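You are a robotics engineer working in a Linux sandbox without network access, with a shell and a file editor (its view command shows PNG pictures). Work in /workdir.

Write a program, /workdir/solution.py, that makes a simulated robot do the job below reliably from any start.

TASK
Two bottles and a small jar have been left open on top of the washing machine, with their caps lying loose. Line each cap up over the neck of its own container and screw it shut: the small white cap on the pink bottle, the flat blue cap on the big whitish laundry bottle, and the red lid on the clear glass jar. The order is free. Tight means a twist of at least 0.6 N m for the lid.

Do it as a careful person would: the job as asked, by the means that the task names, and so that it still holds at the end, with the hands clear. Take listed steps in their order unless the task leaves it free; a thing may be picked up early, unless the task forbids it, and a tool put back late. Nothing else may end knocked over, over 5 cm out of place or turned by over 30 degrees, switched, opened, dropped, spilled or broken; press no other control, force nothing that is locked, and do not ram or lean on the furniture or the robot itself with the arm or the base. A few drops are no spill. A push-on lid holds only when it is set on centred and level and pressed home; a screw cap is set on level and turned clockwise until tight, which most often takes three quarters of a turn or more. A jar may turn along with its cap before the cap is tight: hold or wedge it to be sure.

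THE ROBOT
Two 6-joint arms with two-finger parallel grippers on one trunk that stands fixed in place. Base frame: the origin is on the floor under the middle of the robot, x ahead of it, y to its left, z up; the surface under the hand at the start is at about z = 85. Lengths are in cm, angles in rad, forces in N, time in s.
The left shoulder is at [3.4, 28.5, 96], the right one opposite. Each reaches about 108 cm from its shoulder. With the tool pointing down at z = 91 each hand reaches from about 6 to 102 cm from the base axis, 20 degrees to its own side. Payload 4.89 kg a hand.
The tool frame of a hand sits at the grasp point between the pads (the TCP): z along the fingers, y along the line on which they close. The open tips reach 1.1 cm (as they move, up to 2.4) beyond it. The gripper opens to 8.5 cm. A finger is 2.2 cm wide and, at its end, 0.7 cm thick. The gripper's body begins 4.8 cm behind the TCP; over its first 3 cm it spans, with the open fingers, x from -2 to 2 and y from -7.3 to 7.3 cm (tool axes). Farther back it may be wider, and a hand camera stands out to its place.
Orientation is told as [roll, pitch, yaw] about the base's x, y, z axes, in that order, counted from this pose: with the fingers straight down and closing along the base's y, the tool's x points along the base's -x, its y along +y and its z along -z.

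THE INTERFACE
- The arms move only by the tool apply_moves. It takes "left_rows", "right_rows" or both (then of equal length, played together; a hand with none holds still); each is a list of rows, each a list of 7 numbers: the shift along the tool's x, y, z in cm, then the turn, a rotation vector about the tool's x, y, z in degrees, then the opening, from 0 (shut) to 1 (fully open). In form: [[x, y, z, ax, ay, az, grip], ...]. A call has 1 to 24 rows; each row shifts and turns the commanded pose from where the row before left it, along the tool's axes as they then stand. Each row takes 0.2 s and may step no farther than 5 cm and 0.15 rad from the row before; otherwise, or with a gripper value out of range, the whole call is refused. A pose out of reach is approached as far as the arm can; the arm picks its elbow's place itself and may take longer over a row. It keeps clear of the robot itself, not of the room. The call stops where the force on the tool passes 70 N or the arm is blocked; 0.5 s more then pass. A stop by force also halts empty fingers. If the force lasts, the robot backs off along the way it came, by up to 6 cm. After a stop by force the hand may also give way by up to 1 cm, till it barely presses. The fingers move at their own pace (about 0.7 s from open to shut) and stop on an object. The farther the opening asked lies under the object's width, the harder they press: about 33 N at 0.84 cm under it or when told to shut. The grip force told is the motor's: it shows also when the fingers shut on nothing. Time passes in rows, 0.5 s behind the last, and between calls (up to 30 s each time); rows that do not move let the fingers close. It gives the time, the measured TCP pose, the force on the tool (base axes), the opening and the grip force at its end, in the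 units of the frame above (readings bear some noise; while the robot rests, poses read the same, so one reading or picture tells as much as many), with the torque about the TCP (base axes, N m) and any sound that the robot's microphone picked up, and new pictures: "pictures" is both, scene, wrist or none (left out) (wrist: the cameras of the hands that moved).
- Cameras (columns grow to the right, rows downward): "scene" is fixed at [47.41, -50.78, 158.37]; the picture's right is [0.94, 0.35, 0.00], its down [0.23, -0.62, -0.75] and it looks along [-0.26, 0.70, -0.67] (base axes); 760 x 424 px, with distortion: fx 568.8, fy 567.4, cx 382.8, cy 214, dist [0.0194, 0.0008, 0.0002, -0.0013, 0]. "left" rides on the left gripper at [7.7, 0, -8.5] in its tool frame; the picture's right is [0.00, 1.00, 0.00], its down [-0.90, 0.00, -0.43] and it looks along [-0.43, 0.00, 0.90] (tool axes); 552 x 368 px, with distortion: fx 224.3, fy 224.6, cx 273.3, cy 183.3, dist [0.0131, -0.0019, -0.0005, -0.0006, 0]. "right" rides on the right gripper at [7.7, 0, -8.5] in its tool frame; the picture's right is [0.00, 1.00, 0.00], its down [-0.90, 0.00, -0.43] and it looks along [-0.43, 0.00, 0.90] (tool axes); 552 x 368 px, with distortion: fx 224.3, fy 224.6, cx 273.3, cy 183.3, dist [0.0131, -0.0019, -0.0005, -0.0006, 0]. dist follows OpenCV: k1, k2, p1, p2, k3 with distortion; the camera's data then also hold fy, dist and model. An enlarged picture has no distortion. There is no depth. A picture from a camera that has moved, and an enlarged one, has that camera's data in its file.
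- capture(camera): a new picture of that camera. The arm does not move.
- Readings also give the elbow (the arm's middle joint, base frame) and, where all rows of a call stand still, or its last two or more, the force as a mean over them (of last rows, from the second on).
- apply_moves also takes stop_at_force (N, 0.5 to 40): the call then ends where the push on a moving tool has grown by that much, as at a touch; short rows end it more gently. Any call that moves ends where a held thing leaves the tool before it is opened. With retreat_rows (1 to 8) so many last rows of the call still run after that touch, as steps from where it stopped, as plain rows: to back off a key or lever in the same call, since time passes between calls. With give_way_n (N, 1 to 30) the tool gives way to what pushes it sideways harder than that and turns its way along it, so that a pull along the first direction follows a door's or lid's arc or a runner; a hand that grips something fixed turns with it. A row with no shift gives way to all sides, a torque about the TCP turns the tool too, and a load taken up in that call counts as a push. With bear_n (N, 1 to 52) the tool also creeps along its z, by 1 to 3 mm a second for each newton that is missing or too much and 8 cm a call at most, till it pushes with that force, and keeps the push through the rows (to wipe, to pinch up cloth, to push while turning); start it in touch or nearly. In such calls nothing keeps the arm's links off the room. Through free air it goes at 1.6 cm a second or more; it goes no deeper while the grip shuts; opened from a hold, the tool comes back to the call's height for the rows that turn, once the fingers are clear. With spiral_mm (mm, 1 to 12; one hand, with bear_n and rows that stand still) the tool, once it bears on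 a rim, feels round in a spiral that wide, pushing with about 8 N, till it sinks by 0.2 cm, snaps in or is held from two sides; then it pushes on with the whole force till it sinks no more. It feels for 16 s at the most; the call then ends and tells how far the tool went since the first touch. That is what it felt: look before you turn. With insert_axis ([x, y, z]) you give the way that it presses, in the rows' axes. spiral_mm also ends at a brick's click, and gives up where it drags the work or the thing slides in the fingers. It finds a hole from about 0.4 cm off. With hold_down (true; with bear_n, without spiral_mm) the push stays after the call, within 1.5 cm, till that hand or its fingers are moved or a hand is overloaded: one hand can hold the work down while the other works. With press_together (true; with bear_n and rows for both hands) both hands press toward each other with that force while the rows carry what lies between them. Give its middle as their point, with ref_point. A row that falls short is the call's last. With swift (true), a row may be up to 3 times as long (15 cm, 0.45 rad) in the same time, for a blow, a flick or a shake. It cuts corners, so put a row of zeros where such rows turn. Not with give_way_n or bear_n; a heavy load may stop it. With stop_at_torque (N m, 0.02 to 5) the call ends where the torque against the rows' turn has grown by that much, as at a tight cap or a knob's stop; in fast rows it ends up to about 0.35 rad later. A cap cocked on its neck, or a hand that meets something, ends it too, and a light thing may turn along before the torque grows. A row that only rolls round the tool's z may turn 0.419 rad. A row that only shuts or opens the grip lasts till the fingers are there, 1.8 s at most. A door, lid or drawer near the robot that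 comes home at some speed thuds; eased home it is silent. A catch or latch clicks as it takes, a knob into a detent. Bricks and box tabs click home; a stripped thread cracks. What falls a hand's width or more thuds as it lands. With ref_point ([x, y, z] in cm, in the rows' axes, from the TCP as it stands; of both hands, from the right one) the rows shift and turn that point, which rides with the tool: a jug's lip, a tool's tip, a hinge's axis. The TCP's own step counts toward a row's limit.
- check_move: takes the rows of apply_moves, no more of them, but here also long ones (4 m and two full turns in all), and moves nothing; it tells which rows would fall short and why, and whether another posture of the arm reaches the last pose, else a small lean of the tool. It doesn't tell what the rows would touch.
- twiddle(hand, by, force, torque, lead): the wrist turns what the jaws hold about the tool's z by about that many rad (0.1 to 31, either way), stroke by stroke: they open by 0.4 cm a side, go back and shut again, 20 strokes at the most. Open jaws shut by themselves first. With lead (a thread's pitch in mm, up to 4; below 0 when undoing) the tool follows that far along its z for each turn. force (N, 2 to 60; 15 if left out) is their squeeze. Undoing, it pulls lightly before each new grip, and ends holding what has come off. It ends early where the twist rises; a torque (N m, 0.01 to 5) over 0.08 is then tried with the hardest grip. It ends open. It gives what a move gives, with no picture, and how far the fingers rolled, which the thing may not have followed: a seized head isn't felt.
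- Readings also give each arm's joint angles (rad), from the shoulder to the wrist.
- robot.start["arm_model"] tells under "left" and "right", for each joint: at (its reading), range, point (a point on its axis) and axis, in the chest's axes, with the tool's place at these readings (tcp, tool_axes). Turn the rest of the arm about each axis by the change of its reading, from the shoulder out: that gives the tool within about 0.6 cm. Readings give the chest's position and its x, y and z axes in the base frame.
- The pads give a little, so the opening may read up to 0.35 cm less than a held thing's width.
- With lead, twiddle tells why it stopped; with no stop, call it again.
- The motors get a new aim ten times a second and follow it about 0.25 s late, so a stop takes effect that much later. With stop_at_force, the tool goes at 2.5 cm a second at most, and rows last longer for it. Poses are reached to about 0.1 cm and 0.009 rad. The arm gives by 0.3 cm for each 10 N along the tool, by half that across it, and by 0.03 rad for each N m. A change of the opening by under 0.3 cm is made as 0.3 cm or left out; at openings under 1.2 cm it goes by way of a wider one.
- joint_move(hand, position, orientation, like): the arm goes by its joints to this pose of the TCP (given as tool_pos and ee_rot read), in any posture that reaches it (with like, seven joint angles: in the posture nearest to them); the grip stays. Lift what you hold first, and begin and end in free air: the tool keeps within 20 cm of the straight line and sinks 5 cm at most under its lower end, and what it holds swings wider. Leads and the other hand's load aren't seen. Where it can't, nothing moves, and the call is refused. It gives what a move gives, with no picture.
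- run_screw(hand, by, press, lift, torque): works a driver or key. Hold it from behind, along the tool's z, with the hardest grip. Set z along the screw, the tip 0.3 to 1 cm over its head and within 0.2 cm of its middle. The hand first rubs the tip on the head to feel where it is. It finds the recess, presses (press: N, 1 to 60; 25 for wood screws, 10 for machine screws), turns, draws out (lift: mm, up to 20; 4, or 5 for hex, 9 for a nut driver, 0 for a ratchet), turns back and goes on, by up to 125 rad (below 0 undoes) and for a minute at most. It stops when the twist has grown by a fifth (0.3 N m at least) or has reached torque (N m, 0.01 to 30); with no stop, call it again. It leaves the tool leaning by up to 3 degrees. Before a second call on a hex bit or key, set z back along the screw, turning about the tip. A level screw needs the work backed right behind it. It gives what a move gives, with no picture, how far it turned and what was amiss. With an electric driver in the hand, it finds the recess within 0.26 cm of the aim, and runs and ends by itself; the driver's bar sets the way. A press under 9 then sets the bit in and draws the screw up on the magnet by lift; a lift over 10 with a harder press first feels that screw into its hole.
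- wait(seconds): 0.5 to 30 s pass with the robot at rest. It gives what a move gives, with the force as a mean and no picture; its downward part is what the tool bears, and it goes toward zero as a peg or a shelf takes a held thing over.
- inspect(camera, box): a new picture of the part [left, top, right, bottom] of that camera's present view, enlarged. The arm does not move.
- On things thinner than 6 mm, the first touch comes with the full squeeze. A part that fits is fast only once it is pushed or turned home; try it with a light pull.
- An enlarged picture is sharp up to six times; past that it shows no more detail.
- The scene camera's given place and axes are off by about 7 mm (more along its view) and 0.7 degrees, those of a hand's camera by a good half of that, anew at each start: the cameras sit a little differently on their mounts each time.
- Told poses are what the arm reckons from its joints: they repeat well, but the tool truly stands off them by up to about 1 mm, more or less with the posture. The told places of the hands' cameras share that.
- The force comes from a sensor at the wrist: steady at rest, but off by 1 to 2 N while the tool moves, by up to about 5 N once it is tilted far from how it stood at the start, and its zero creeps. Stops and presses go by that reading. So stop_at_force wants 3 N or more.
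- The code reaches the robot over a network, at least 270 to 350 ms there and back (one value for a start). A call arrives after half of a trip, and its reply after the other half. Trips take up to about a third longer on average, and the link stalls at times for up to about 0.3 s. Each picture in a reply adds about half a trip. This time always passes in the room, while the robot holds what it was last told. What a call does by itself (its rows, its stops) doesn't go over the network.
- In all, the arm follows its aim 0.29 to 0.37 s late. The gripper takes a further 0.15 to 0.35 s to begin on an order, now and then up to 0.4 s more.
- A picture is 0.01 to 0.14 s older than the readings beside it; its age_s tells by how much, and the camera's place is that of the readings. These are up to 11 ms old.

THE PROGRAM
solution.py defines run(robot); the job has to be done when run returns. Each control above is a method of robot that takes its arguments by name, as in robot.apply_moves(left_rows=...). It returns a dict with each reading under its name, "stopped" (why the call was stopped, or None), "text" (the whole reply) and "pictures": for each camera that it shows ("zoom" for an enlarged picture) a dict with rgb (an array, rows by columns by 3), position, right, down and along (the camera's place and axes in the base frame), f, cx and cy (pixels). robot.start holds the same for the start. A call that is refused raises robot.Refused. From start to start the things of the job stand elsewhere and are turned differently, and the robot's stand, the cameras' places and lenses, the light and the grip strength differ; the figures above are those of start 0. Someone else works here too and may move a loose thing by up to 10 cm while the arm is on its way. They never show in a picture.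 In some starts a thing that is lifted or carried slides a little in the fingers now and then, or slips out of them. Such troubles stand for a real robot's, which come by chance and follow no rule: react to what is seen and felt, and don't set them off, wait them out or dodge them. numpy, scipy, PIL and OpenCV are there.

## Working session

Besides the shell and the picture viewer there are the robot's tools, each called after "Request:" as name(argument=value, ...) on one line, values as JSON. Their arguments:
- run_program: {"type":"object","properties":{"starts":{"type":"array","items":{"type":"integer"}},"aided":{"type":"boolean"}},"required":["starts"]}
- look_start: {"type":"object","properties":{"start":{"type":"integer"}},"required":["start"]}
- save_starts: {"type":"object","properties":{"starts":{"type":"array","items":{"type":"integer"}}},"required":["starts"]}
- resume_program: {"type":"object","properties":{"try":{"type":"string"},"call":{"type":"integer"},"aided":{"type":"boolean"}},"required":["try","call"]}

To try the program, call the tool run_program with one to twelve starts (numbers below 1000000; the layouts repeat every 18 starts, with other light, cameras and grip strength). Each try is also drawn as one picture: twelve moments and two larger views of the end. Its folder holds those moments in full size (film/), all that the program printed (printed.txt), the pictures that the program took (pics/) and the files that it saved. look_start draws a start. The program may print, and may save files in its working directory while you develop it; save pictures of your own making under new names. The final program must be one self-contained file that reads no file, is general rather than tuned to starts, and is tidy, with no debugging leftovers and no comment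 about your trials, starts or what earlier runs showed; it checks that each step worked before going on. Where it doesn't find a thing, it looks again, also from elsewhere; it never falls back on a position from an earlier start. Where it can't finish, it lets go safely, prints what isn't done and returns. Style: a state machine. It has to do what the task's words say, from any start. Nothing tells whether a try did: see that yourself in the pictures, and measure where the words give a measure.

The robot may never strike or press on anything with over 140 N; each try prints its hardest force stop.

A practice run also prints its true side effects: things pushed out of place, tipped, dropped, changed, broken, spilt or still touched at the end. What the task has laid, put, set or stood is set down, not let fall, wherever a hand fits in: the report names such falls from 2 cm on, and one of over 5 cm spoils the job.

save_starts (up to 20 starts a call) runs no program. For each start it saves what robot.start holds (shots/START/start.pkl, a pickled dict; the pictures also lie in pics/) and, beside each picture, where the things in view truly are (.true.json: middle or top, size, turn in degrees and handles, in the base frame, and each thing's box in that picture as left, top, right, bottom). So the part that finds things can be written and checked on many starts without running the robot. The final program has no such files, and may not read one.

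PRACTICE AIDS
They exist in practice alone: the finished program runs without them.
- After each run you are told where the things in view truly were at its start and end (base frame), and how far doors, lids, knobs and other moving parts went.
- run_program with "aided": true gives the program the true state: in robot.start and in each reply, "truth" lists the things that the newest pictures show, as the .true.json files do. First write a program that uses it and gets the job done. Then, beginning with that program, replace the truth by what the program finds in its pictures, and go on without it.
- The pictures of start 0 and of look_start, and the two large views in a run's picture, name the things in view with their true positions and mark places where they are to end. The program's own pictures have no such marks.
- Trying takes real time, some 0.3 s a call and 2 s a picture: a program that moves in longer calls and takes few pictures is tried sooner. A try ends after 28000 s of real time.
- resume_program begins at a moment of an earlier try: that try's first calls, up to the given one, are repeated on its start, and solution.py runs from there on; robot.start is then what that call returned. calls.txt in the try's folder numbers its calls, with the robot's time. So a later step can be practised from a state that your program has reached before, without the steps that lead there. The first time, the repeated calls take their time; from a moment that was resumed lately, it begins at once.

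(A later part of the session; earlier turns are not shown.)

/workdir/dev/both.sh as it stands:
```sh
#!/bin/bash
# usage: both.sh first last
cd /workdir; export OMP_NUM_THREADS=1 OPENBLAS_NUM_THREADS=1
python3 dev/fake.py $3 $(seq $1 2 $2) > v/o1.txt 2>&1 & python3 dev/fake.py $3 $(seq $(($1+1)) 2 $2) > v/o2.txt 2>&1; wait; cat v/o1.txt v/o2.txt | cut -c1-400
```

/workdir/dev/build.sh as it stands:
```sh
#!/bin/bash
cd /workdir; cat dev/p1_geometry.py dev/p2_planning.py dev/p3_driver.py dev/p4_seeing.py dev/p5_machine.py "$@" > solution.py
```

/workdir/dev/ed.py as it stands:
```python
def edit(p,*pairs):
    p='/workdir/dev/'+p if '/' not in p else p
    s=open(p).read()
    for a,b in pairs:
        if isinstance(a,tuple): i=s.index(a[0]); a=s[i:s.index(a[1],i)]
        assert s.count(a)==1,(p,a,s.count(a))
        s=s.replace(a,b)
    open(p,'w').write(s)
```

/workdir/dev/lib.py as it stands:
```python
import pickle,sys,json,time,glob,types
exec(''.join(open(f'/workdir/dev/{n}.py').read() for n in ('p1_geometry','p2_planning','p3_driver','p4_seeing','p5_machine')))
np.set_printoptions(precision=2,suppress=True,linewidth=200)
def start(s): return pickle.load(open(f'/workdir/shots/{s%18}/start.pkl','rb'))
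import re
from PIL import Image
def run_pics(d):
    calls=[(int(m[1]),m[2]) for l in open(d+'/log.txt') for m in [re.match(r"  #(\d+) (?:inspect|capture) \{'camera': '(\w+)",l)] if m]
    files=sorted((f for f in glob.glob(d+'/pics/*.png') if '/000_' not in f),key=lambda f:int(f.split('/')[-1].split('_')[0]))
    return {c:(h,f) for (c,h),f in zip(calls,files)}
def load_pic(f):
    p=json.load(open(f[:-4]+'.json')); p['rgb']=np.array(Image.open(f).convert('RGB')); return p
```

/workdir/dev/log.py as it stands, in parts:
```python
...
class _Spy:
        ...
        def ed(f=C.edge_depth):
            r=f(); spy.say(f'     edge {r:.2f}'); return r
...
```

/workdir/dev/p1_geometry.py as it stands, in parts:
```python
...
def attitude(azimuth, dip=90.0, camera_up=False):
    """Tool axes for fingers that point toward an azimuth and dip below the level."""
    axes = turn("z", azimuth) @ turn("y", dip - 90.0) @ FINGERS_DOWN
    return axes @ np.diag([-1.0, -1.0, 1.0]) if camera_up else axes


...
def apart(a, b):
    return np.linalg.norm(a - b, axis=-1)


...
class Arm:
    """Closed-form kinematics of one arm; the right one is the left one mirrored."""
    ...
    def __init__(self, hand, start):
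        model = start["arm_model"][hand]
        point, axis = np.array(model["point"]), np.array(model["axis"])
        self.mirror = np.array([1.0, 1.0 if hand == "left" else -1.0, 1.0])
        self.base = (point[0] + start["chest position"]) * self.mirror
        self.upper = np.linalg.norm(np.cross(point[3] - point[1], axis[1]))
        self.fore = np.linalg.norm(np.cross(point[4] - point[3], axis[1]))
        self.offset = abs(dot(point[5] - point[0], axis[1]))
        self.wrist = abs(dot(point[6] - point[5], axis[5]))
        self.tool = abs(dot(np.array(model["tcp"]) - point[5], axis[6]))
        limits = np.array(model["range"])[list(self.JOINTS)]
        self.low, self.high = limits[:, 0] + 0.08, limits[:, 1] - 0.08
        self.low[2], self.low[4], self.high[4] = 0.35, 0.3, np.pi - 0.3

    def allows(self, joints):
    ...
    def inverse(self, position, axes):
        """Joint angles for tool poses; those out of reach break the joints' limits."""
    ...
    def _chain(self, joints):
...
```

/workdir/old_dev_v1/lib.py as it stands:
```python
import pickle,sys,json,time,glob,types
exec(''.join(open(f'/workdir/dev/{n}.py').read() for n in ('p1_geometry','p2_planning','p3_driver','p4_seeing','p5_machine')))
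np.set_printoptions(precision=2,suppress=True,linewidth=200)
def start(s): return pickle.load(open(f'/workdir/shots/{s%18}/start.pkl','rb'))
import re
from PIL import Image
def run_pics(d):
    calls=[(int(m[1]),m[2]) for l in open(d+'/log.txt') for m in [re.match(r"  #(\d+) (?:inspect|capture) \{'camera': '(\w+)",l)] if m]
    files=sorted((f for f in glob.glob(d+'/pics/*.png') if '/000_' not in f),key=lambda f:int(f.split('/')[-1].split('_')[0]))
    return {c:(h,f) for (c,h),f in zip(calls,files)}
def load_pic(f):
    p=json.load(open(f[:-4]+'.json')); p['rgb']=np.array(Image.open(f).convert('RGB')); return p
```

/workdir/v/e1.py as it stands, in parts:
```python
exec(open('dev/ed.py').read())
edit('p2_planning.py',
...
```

```bash
cd /workdir; head -1 -q runs/024*/log.txt; grep -c "leant\|hardest press" runs/024*/log.txt; grep -n -B14 -A12 '!! Trouble' runs/024_start20/log.txt | cut -c1-250 | grep -v truth; grep -E "cap [a-z]+ |shift " runs/024_start20/log.txt; grep -A12 "^LINE_UP" runs/024_start19/log.txt | grep -B3 "staged" | cut -c1-150
```

```text
layout 7 None
layout 2 toss
layout 9 None
layout 7 None
layout 5 None
runs/024_start18/log.txt:0
runs/024_start19/log.txt:0
runs/024_start20/log.txt:0
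runs/024_start21/log.txt:0
runs/024_start24/log.txt:0
310-  #172 t=274.1 l n=1  p=[60.82, 23.05, 93.28] yaw=0 F=[0.4, 1.9, -0.8] T=[-0.18, -0.23, -0.15] w=5.21
312-CARRY
313-  #173 t=276.1 r n=5  p=[53.56, 2.71, 118.55] yaw=55 F=[0.6, -0.2, -1.3] T=[0.07, 0.01, 0.06] w=8.5
314-  #174 t=279.8 r n=14  p=[35.83, -29.81, 122.2] yaw=35 F=[0.5, 0.2, -0.8] T=[-0.04, 0.03, 0.02] w=8.5
315-  #175 t=281.4 l n=3  p=[60.87, 23.06, 93.66] yaw=-0 F=[0.5, 1.7, -2.7] T=[-0.15, -0.18, -0.16] w=5.21
317-  #176 t=285.5 l n=16  p=[49.96, 31.87, 93.7] yaw=0 F=[0.8, 1.7, -2.5] T=[-0.15, -0.16, -0.16] w=5.21
319-  #177 t=287.1 l n=3  p=[50.01, 31.86, 93.31] yaw=-0 F=[0.8, 1.4, -2.4] T=[-0.13, -0.15, -0.12] w=5.21
321-  #178 t=289.1 l n=1  p=[50.01, 31.87, 93.31] yaw=-1 F=[0.7, 1.4, -0.9] T=[-0.12, -0.17, -0.12] w=8.05
322-LET_GO
323-  #179 t=291.2 l n=7  p=[45.04, 31.85, 97.28] yaw=-0 F=[0.7, 1.6, -1.6] T=[-0.14, -0.25, -0.14] w=8.05 ["left hand out of reach, approached as far as the arm can: row 6 (row 6: the arm would meet the robot's body; short by 0.6 cm and 0.0 rad)"]
324:  !! Trouble('the left hand did not get to its place (it fell short)')
325-RECOVER
326-  #180 t=293.0 l n=4  p=[45.07, 31.87, 104.3] yaw=-0 F=[0.5, 1.9, -1.4] T=[-0.15, -0.23, -0.2] w=8.05
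327-  #181 t=296.2 l n=11  p=[39.99, 26.09, 128.06] yaw=-60 F=[0.7, -0.6, -0.4] T=[0.1, 0.07, -0.03] w=8.05
328-  #182 t=297.6 l n=1  p=[40.03, 26.08, 128.01] yaw=-60 F=[0.3, -0.6, 0.3] T=[0.1, 0.03, -0.02] w=8.5
329-SURVEY
330-  #183 capture {'camera': 'right'}
331-  #184 inspect {'camera': 'right', 'box': [429, 50, 503, 124]}
332-     find r=1.21 h=14.80 guess=[ 23.25 -10.25] -> [ 23.16 -12.15] cover=0.31 scale=0.993 NO
333-  #185 inspect {'camera': 'right', 'box': [322, 163, 384, 225]}
334-     find r=1.21 h=14.80 guess=[44.25 -6.25] -> [43.19 -8.3 ] cover=0.13 scale=0.981 NO
335-  #186 inspect {'camera': 'right', 'box': [294, 154, 356, 216]}
336-     find r=2.71 h=4.65 guess=[52.25 -3.25] -> [51.87 -4.57] cover=0.21 scale=1.005 NO
  t=72 #70 cap laund r az-8 dip20 [55.4  0.2]->[53.1 -1.7] [135, -195] cpu=0
  t=199 #137 shift white r az-22 dip60 [48.2  3.1]->[41.2 15.2] [] cpu=1
  t=241 #163 shift pink  l az0 dip40 [61.4 22.9]->[50.7 31.9] [] cpu=5
  t=298 #194 cap pink  r az22 dip30 [50.7 32. ]->[33.7 25.8] [158, -172] cpu=4
  t=437 #259 shift jar l az-98 dip65u [61.8 10.1]->[44.9 16.3] [] cpu=1
  t=478 #280 cap jar l az-158 dip24u [44.9 16.2]->[44.9 16.2] [52, -8] cpu=1
  t=609 #345 shift jar l az-98 dip65u [44.7 16.4]->[61.8 10.1] [] cpu=1
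  t=649 #366 shift pink  l az15 dip40 [50.5 32.2]->[61.4 22.9] [] cpu=0
  #81 t=104.4 l n=5  p=[39.4, 18.14, 102.39] yaw=-38 F=[-1.0, -1.1, 1.0] T=[0.16, -0.14, 0.01] w=5.4 ['heard: thud']
     truth blue [38.4, 20.8, 85.8] yaw -89.0 tilt 0
  #82 t=108.2 r n=0 {'seconds': 3} p=[49.27, -5.61, 96.18] yaw=-1 F=[2.1, 1.5, 5.7] T=[-0.34, -0.28, -0.13] w=7.85
  !! Mishap('staged drop')
--
  #191 t=320.0 r n=5  p=[38.8, 8.87, 102.55] yaw=53 F=[-0.3, 0.3, -0.6] T=[-0.04, -0.03, -0.02] w=4.24 ['heard: thud']
     truth white [36.1, 1.1, 85.8] yaw 57.0 tilt 180
  #192 t=323.8 r n=0 {'seconds': 3} p=[38.8, 8.86, 102.54] yaw=53 F=[0.1, 0.1, -0.8] T=[-0.01, 0.02, -0.02] w=4.24
  !! Mishap('staged drop')
--
     truth red [37.0, -7.1, 96.7] yaw -92.0 tilt 1
  #419 t=758.3 l n=5  p=[38.63, -4.63, 102.3] yaw=-45 F=[-0.7, -1.0, 0.5] T=[0.16, -0.08, 0.0] w=6.48 ['heard: thud']
  #420 t=762.2 r n=0 {'seconds': 3} p=[51.08, 14.44, 87.49] yaw=-45 F=[1.8, 0.9, 1.7] T=[-0.21, -0.07, 0.27] w=6.17
  !! Mishap('staged drop')
```

```bash
cd /workdir && grep -h "out of reach\|would meet" runs/0*/log.txt | sed -E 's/F=.*w=[0-9.]+//' | cut -c1-260 | head -20; cat > /tmp/k.py <<'E'
exec(open('/workdir/dev/lib.py').read())
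st=start(0); A=Arm('left',st); print(A.base,A.low,A.high,A.upper,A.fore,A.offset,A.wrist,A.tool)
for p in ([50.01,31.87,93.31],[45.04,31.85,97.28],[44.5,31.85,97.7],[45.07,31.87,104.3]):
    j=A.inverse(np.array(p),attitude(0,40)); ac,el,fe,link,c,x,z=A._chain(j)
    print(j,'elbow',el,'fore_end',fe,'w2',c-A.wrist*link,'centre',c, 'fe-base',apart(fe,A.base))
E
python3 /tmp/k.py; sed -n 1,30p dev/x3.py
```

```text
  #697 t=1135.2 l n=15  p=[28.62, 31.43, 110.59] yaw=-19  ["left hand out of reach, approached as far as the arm can: row 14 (row 14: the arm would meet the robot's body; short by 1.2 cm and 0.122 rad)", 'hardest press of base, trunk or arm so far: 65 N', 'sto
  #698 t=1136.4 l n=5  p=[28.65, 31.65, 111.0] yaw=-19  ["left hand out of reach, approached as far as the arm can: row 1 (row 1: the arm would meet the robot's body; short by 2.4 cm and 0.052 rad)", 'hardest press of base, trunk or arm so far: 65 N', 'stops s
  #699 t=1137.6 l n=5  p=[28.74, 31.84, 111.5] yaw=-20  ["left hand out of reach, approached as far as the arm can: row 1 (row 1: the arm would meet the robot's body; short by 2.2 cm and 0.052 rad)", 'hardest press of base, trunk or arm so far: 65 N', 'stops s
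  #700 t=1138.8 l n=5  p=[28.72, 32.12, 112.13] yaw=-20  ["left hand out of reach, approached as far as the arm can: row 1 (row 1: the arm would meet the robot's body; short by 2.0 cm and 0.052 rad)", 'hardest press of base, trunk or arm so far: 65 N', 'stops 
  #701 t=1140.0 l n=5  p=[28.74, 32.34, 112.53] yaw=-20  ["left hand out of reach, approached as far as the arm can: row 1 (row 1: the arm would meet the robot's body; short by 2.1 cm and 0.052 rad)", 'hardest press of base, trunk or arm so far: 65 N', 'stops 
  #162 t=277.3 l n=3  p=[26.57, 31.4, 125.47] yaw=-30  ["left hand out of reach, approached as far as the arm can: row 1 (row 1: the arm would meet the robot's body; short by 0.7 cm and 0.0 rad)", 'stops so far: 1']
  #163 t=278.5 l n=2  p=[26.59, 31.43, 125.49] yaw=-30  ["left hand out of reach, approached as far as the arm can: row 1 (row 1: the arm would meet the robot's body; short by 2.5 cm and 0.0 rad)", 'stops so far: 1']
  #164 t=279.8 l n=2  p=[26.59, 31.43, 125.5] yaw=-30  ["left hand out of reach, approached as far as the arm can: row 1 (row 1: the arm would meet the robot's body; short by 2.5 cm and 0.0 rad)", 'stops so far: 1']
  #165 t=281.0 l n=2  p=[26.59, 31.43, 125.49] yaw=-30  ["left hand out of reach, approached as far as the arm can: row 1 (row 1: the arm would meet the robot's body; short by 2.5 cm and 0.0 rad)", 'stops so far: 1']
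  #166 t=282.2 l n=2  p=[26.59, 31.43, 125.5] yaw=-30  ["left hand out of reach, approached as far as the arm can: row 1 (row 1: the arm would meet the robot's body; short by 2.5 cm and 0.0 rad)", 'stops so far: 1']
  #167 t=283.4 l n=2  p=[26.59, 31.43, 125.49] yaw=-30  ["left hand out of reach, approached as far as the arm can: row 1 (row 1: the arm would meet the robot's body; short by 2.5 cm and 0.0 rad)", 'stops so far: 1']
  #168 t=284.6 l n=2  p=[26.59, 31.43, 125.49] yaw=-30  ["left hand out of reach, approached as far as the arm can: row 1 (row 1: the arm would meet the robot's body; short by 2.5 cm and 0.0 rad)", 'stops so far: 1']
  #169 t=285.8 l n=2  p=[26.59, 31.43, 125.5] yaw=-30  ["left hand out of reach, approached as far as the arm can: row 1 (row 1: the arm would meet the robot's body; short by 2.5 cm and 0.0 rad)", 'stops so far: 1']
  #170 t=287.1 l n=2  p=[26.59, 31.43, 125.5] yaw=-30  ["left hand out of reach, approached as far as the arm can: row 1 (row 1: the arm would meet the robot's body; short by 2.5 cm and 0.0 rad)", 'stops so far: 1']
  #171 t=288.3 l n=2  p=[26.59, 31.43, 125.5] yaw=-30  ["left hand out of reach, approached as far as the arm can: row 1 (row 1: the arm would meet the robot's body; short by 2.5 cm and 0.0 rad)", 'stops so far: 1']
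  #172 t=289.5 l n=2  p=[26.59, 31.43, 125.5] yaw=-30  ["left hand out of reach, approached as far as the arm can: row 1 (row 1: the arm would meet the robot's body; short by 2.5 cm and 0.0 rad)", 'stops so far: 1']
  #173 t=290.7 l n=2  p=[26.59, 31.43, 125.5] yaw=-30  ["left hand out of reach, approached as far as the arm can: row 1 (row 1: the arm would meet the robot's body; short by 2.5 cm and 0.0 rad)", 'stops so far: 1']
  #174 t=291.9 l n=2  p=[26.59, 31.43, 125.5] yaw=-30  ["left hand out of reach, approached as far as the arm can: row 1 (row 1: the arm would meet the robot's body; short by 2.5 cm and 0.0 rad)", 'stops so far: 1']
  #85 t=105.5 r n=3  p=[47.07, 17.34, 93.07] yaw=-23  ['right hand out of reach, approached as far as the arm can: row 2 (row 2: the arm would meet the other arm; short by 0.5 cm and 0.0 rad)']
  #179 t=291.2 l n=7  p=[45.04, 31.85, 97.28] yaw=-0  ["left hand out of reach, approached as far as the arm can: row 6 (row 6: the arm would meet the robot's body; short by 0.6 cm and 0.0 rad)"]
[ 5.99 42.   95.99] [-2.89 -1.58  0.35 -1.07  0.3  -2.97] [2.89 1.87 2.78 4.68 2.84 2.97] 42.495682946871504 39.20225159726698 13.400220000000001 10.003817999999999 24.21214
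[-0.13  0.11  2.7   3.67  1.47 -0.09] elbow [ 10.47  42.6  138.24] fore_end [ 23.29  44.3  101.24] w2 [ 25.06  31.02 101.24] centre [ 31.46  31.87 108.87] fe-base 18.222912744538775
[-0.17 -0.26  2.78  3.39  1.44 -0.11] elbow [ -4.62  40.22 137.1 ] fore_end [ 17.88  43.99 105.22] w2 [ 20.1   30.78 105.22] centre [ 26.49  31.85 112.84] fe-base 15.188734698643476
[-0.17 -0.3   2.78  3.34  1.44 -0.11] elbow [ -6.48  39.85 136.56] fore_end [ 17.28  43.95 105.65] w2 [ 19.56  30.75 105.65] centre [ 25.95  31.85 113.26] fe-base 14.984119051731696
[-0.17 -0.53  2.65  2.99  1.44 -0.11] elbow [-15.05  38.46 132.74] fore_end [ 17.9   44.01 112.24] w2 [ 20.13  30.79 112.24] centre [ 26.52  31.87 119.86] fe-base 20.252464504435817

def run(robot):
    d=Driver(robot); T=things(robot.start)
    pl=Planner(d.arms,Room(np.array([24.,-20.])),{})
    out=[]
    def travel(h,p,R):
        r=pl.route(h,d.joints(h),d.arms[h].inverse(np.array(p,float),R),d.width(h),(),d.body(OTHER[h]))
        if r is None: raise Trouble('no route')
        d.along(h,r)
    def shot(h,tag):
        r=robot.capture(camera=h); pic=r['pictures'][h]; Tn=things(r); T.update(Tn)
        out.append(dict(tag=tag,hand=h,pic=pic,p=d.position(h),R=d.axes(h)))
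        q=robot.inspect(camera=h,box=[106,0,446,226])['pictures']['zoom']
        out.append(dict(tag=tag+' wide',hand=h,pic=q,p=d.position(h),R=d.axes(h)))
        for n in Tn:
            if n=='towel': continue
            P=np.array(Tn[n]['centre'])+[0,0,Tn[n]['size'][2]/2-0.8]-pic['position']; z=P@pic['along']
            u=pic['cx']+pic['f']*(P@pic['right'])/z; v=pic['cy']+pic['f']*(P@pic['down'])/z
            b=max(31,pic['f']*4.5/z)
            if 30<u<520 and 20<v<300:
                q=robot.inspect(camera=h,box=[int(max(0,u-b)),int(max(0,v-b)),int(min(552,u+b)),int(min(368,v+b))])['pictures']['zoom']
                out.append(dict(tag=tag+' zoom '+n,name=n,hand=h,pic=q,p=d.position(h),R=d.axes(h)))
    PARK={'left':([36,42,122],0),'right':([36,-24,122],0)}
    travel('right',PARK['right'][0],attitude(PARK['right'][1]))
    for h,sg in (('left',1),('right',-1)):
        for k,(p,yaw) in enumerate((([44,10+6*sg,124],-75*sg),([42,10,120],0),([44,10-6*sg,116],75*sg))):
            travel(h,p,attitude(yaw)); shot(h,f's{k}')
        if h=='left': travel(h,PARK[h][0],attitude(PARK[h][1]))
    pickle.dump(dict(shots=out,truth=T,start={k:v for k,v in robot.start.items() if k!='truth'}),open('survey.pkl','wb'))
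```

```bash
cd /workdir && python3 - <<'E'
exec(open('dev/ed.py').read())
edit('p1_geometry.py',("        self.low[2], self.low[4], self.high[4] = 0.35, 0.3, np.pi - 0.3\n","        self.low[[2, 4]], self.high[[2, 4]] = (0.35, 0.3), (2.71, np.pi - 0.3)   # neither straight nor folded\n"))
E
for d in runs/02[34]*; do echo -n "$d "; grep -m1 "^   {" $d/log.txt | sed -E 's/^ *\{[^}]*\}//' | cut -c1-170; done; python3 dev/stat.py HOLD,FETCH,LINE_UP,TURN_OVER,RETURN_TO_CAP runs/024* | grep -E "NO|c0\.[3-6]"; grep -h "edge" runs/024*/log.txt | tr -d '\n' | sed 's/ *edge//g'; echo; dev/both.sh 0 17
```

```text
runs/023_start14  [ 26.   -13.25] {'left': [0.33, -0.22, 0.75, 0.17, 0.38, -0.04], 'right': [0.38, -0.42, 0.3, 0.02, 0.19, 0.22]}
runs/023_start26  [ 25.75 -23.25] {'left': [0.51, 0.21, -0.15, -0.25, 0.36, -0.15], 'right': [0.3, 0.1, 0.45, -0.15, -0.01, -0.03]}
runs/023_start28  [ 26.   -18.25] {'left': [0.03, -0.31, -0.23, 0.03, -0.06, 0.17], 'right': [0.07, -0.25, 0.26, 0.49, 0.21, 0.54]}
runs/023_start30  [ 30.75 -13.  ] {'left': [0.15, 0.2, 0.06, -0.04, -0.06, -0.06], 'right': [-0.13, -0.03, 0.46, -0.3, -0.01, -0.24]}
runs/023_start33  [ 26.   -13.25] {'left': [-0.01, -0.22, 1.13, 0.04, -0.08, 0.1], 'right': [-0.15, -0.12, 0.3, 0.2, 0.04, 0.34]}
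runs/023_start7  [ 26. -23.] {'left': [0.14, 0.11, 0.21, -0.03, -0.12, 0.07], 'right': [-0.21, 0.0, 0.84, 0.05, -0.05, -0.08]}
runs/024_start18  [ 26.25 -18.  ] {'left': [-0.17, -0.16, -0.03, 0.15, -0.18, -0.25], 'right': [0.13, -0.16, 0.52, 0.02, -0.04, 0.15]}
runs/024_start19  [ 26.25 -18.  ] {'left': [0.27, -0.16, 0.09, -0.09, 0.07, -0.23], 'right': [0.12, -0.47, 0.07, 0.17, -0.06, -0.4]}
runs/024_start20  [ 26. -18.] {'left': [-0.06, -0.09, -0.26, 0.07, -0.01, -0.16], 'right': [-0.23, -0.14, -0.01, 0.2, 0.04, -0.31]}
runs/024_start21  [ 26.   -22.75] {'left': [-0.23, 0.06, 0.29, 0.04, -0.06, -0.43], 'right': [-0.29, 0.14, -1.14, -0.01, -0.14, -0.39]}
runs/024_start24  [ 26.   -18.25] {'left': [-0.03, 0.01, 0.4, -0.02, -0.1, 0.07], 'right': [0.12, -0.23, -0.85, 0.26, -0.19, 0.26]}
 LINE_ #154l161 white e(-0.18,-0.07) c0.69 s1.019 | #154l161 pink e(-0.01,-0.03) c0.89 s1.026 | 
 HOLD #200r62 jar e(+0.15,+0.03) c0.65 s1.000 | #202r84 jar e(-0.03,-0.13) c1.00 s1.000 | 
 HOLD #225l118 jar e(-4.46,-2.52) c0.04 s1.011 NO | #227r118 jar e(-5.16,-4.50) c0.09 s1.015 NO | #229r83 jar e(-4.79,-3.94) c0.09 s1.012 NO | !! Mishap('the jar is not where it was') 
 LINE_ #329l166 white e(+0.19,+0.05) c0.67 s1.052 | #329l166 pink e(+0.15,+0.09) c0.98 s0.985 | 
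 LINE_ #215l168 white e(-0.05,+0.11) c0.69 s1.011 | #215l168 pink e(-0.05,+0.19) c0.88 s0.998 | 
 HOLD #374r113 white e(-0.17,+0.14) c0.75 s1.018 NO | #376r62 white e(-0.19,+0.12) c0.75 s1.022 |
 LINE_ #88l209 blue e(+0.02,+0.05) c0.68 s1.011 | #88l209 laun e(+0.09,+0.11) c0.76 s1.007 | 
 HOLD #223l62 white e(-0.09,+0.15) c0.60 s1.002 | #226l62 white e(-0.06,+0.10) c0.73 s0.999 | 
 HOLD #381l62 white e(-0.34,-1.34) c0.11 s1.011 NO | #384l62 white e(-0.15,+0.06) c0.69 s1.026 |
 0.00 0.95 0.95 0.01 0.93 0.93 0.02 0.64 0.64 -0.44 0.01 0.00 0.97 0.02 0.03 0.93 0.13 -0.01 0.62 0.19 0.96 0.96 -0.01 0.96 0.96 -0.02 0.64 0.64 0.02 0.97 0.97 0.01 -0.01 0.94 -0.01 0.02 0.54 -0.01 0.94 0.94 -0.03 0.95 0.95 0.00 0.66 0.66
0 3 t=437 calls=179 pics=84 worst=(1.13, 'hold') off=0.1 cpu=24 cal5365445 n=5
2 3 t=592 calls=246 pics=111 worst=(0.94, 'feel_rim') off=0.1 cpu=23 cal5346555 n=8
4 3 t=537 calls=230 pics=88 worst=(-0.46, 'survey', 'left', array([ 51.,  33., 123.]), 18, -0.5, True, 1) off=0.1 cpu=19 cal4356543 n=5
6 3 t=419 calls=192 pics=71 worst=(1.2, 'tighten') off=0.1 cpu=15 cal5365433 n=3
8 3 t=717 calls=295 pics=128 worst=(1.18, 'run_down') off=0.1 cpu=47 cal4545535 n=10
10 3 t=463 calls=193 pics=87 worst=(1.22, 'tighten') off=0.1 cpu=12 cal4355534 n=5
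12 3 t=380 calls=157 pics=67 worst=(1.15, 'run_down') off=0.0 cpu=15 cal5334546 n=3
14 3 t=494 calls=212 pics=88 worst=(0.9, 'feel_rim') off=0.1 cpu=19 cal4344654 n=5
16 3 t=456 calls=184 pics=83 worst=(1.2, 'tighten') off=0.1 cpu=14 cal4355546 n=5
1 3 t=441 calls=178 pics=86 worst=(1.19, 'tighten') off=0.0 cpu=18 cal4354546 n=5
3 3 t=552 calls=233 pics=96 worst=(-1.3, 'survey', 'left', array([ 50.,  34., 121.]), 18, -1.3, True, 1) off=0.1 cpu=20 cal5345535 n=7
5 3 t=410 calls=168 pics=71 worst=(1.12, 'tighten') off=0.1 cpu=8 cal3365545 n=3
7 3 t=550 calls=228 pics=96 worst=(1.12, 'tighten') off=0.1 cpu=43 cal5345535 n=7
9 3 t=390 calls=159 pics=79 worst=(1.19, 'tighten') off=0.0 cpu=12 cal4345436 n=4
11 3 t=371 calls=160 pics=69 worst=(1.15, 'line_up') off=0.1 cpu=16 cal3355436 n=3
13 3 t=439 calls=184 pics=82 worst=(1.19, 'tighten') off=0.1 cpu=18 cal3465436 n=5
15 3 t=374 calls=161 pics=68 worst=(1.17, 'tighten') off=0.1 cpu=14 cal4355546 n=3
17 3 t=416 calls=175 pics=69 worst=(1.16, 'tighten') off=0.0 cpu=12 cal4355436 n=3
```

```bash
cd /workdir; ls; ls dev; wc -l dev/p*.py; cat dev/build.sh
```

```text
dev
old_dev_v1
pics
runs
shots
solution.py
start0
tools_list.py
v
base.py
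both.sh
build.sh
cal.py
cal2.py
dbg.py
ed.py
fake.py
lib.py
log.py
m1.py
m2.py
m3.py
m4.py
mont.py
moved.py
old
p1_geometry.py
p2_planning.py
p3_driver.py
p4_seeing.py
p5_machine.py
pic.py
q1.py
q2.py
q3.py
q4.py
q5.py
q6.py
slide.py
stage.py
stat.py
surv.py
t1.py
t2.py
t3.py
x1.py
x2.py
x3.py
x4.py
  328 dev/p1_geometry.py
  427 dev/p2_planning.py
  123 dev/p3_driver.py
  332 dev/p4_seeing.py
  533 dev/p5_machine.py
    6 dev/pic.py
 1749 total
#!/bin/bash
cd /workdir; cat dev/p1_geometry.py dev/p2_planning.py dev/p3_driver.py dev/p4_seeing.py dev/p5_machine.py "$@" > solution.py
```

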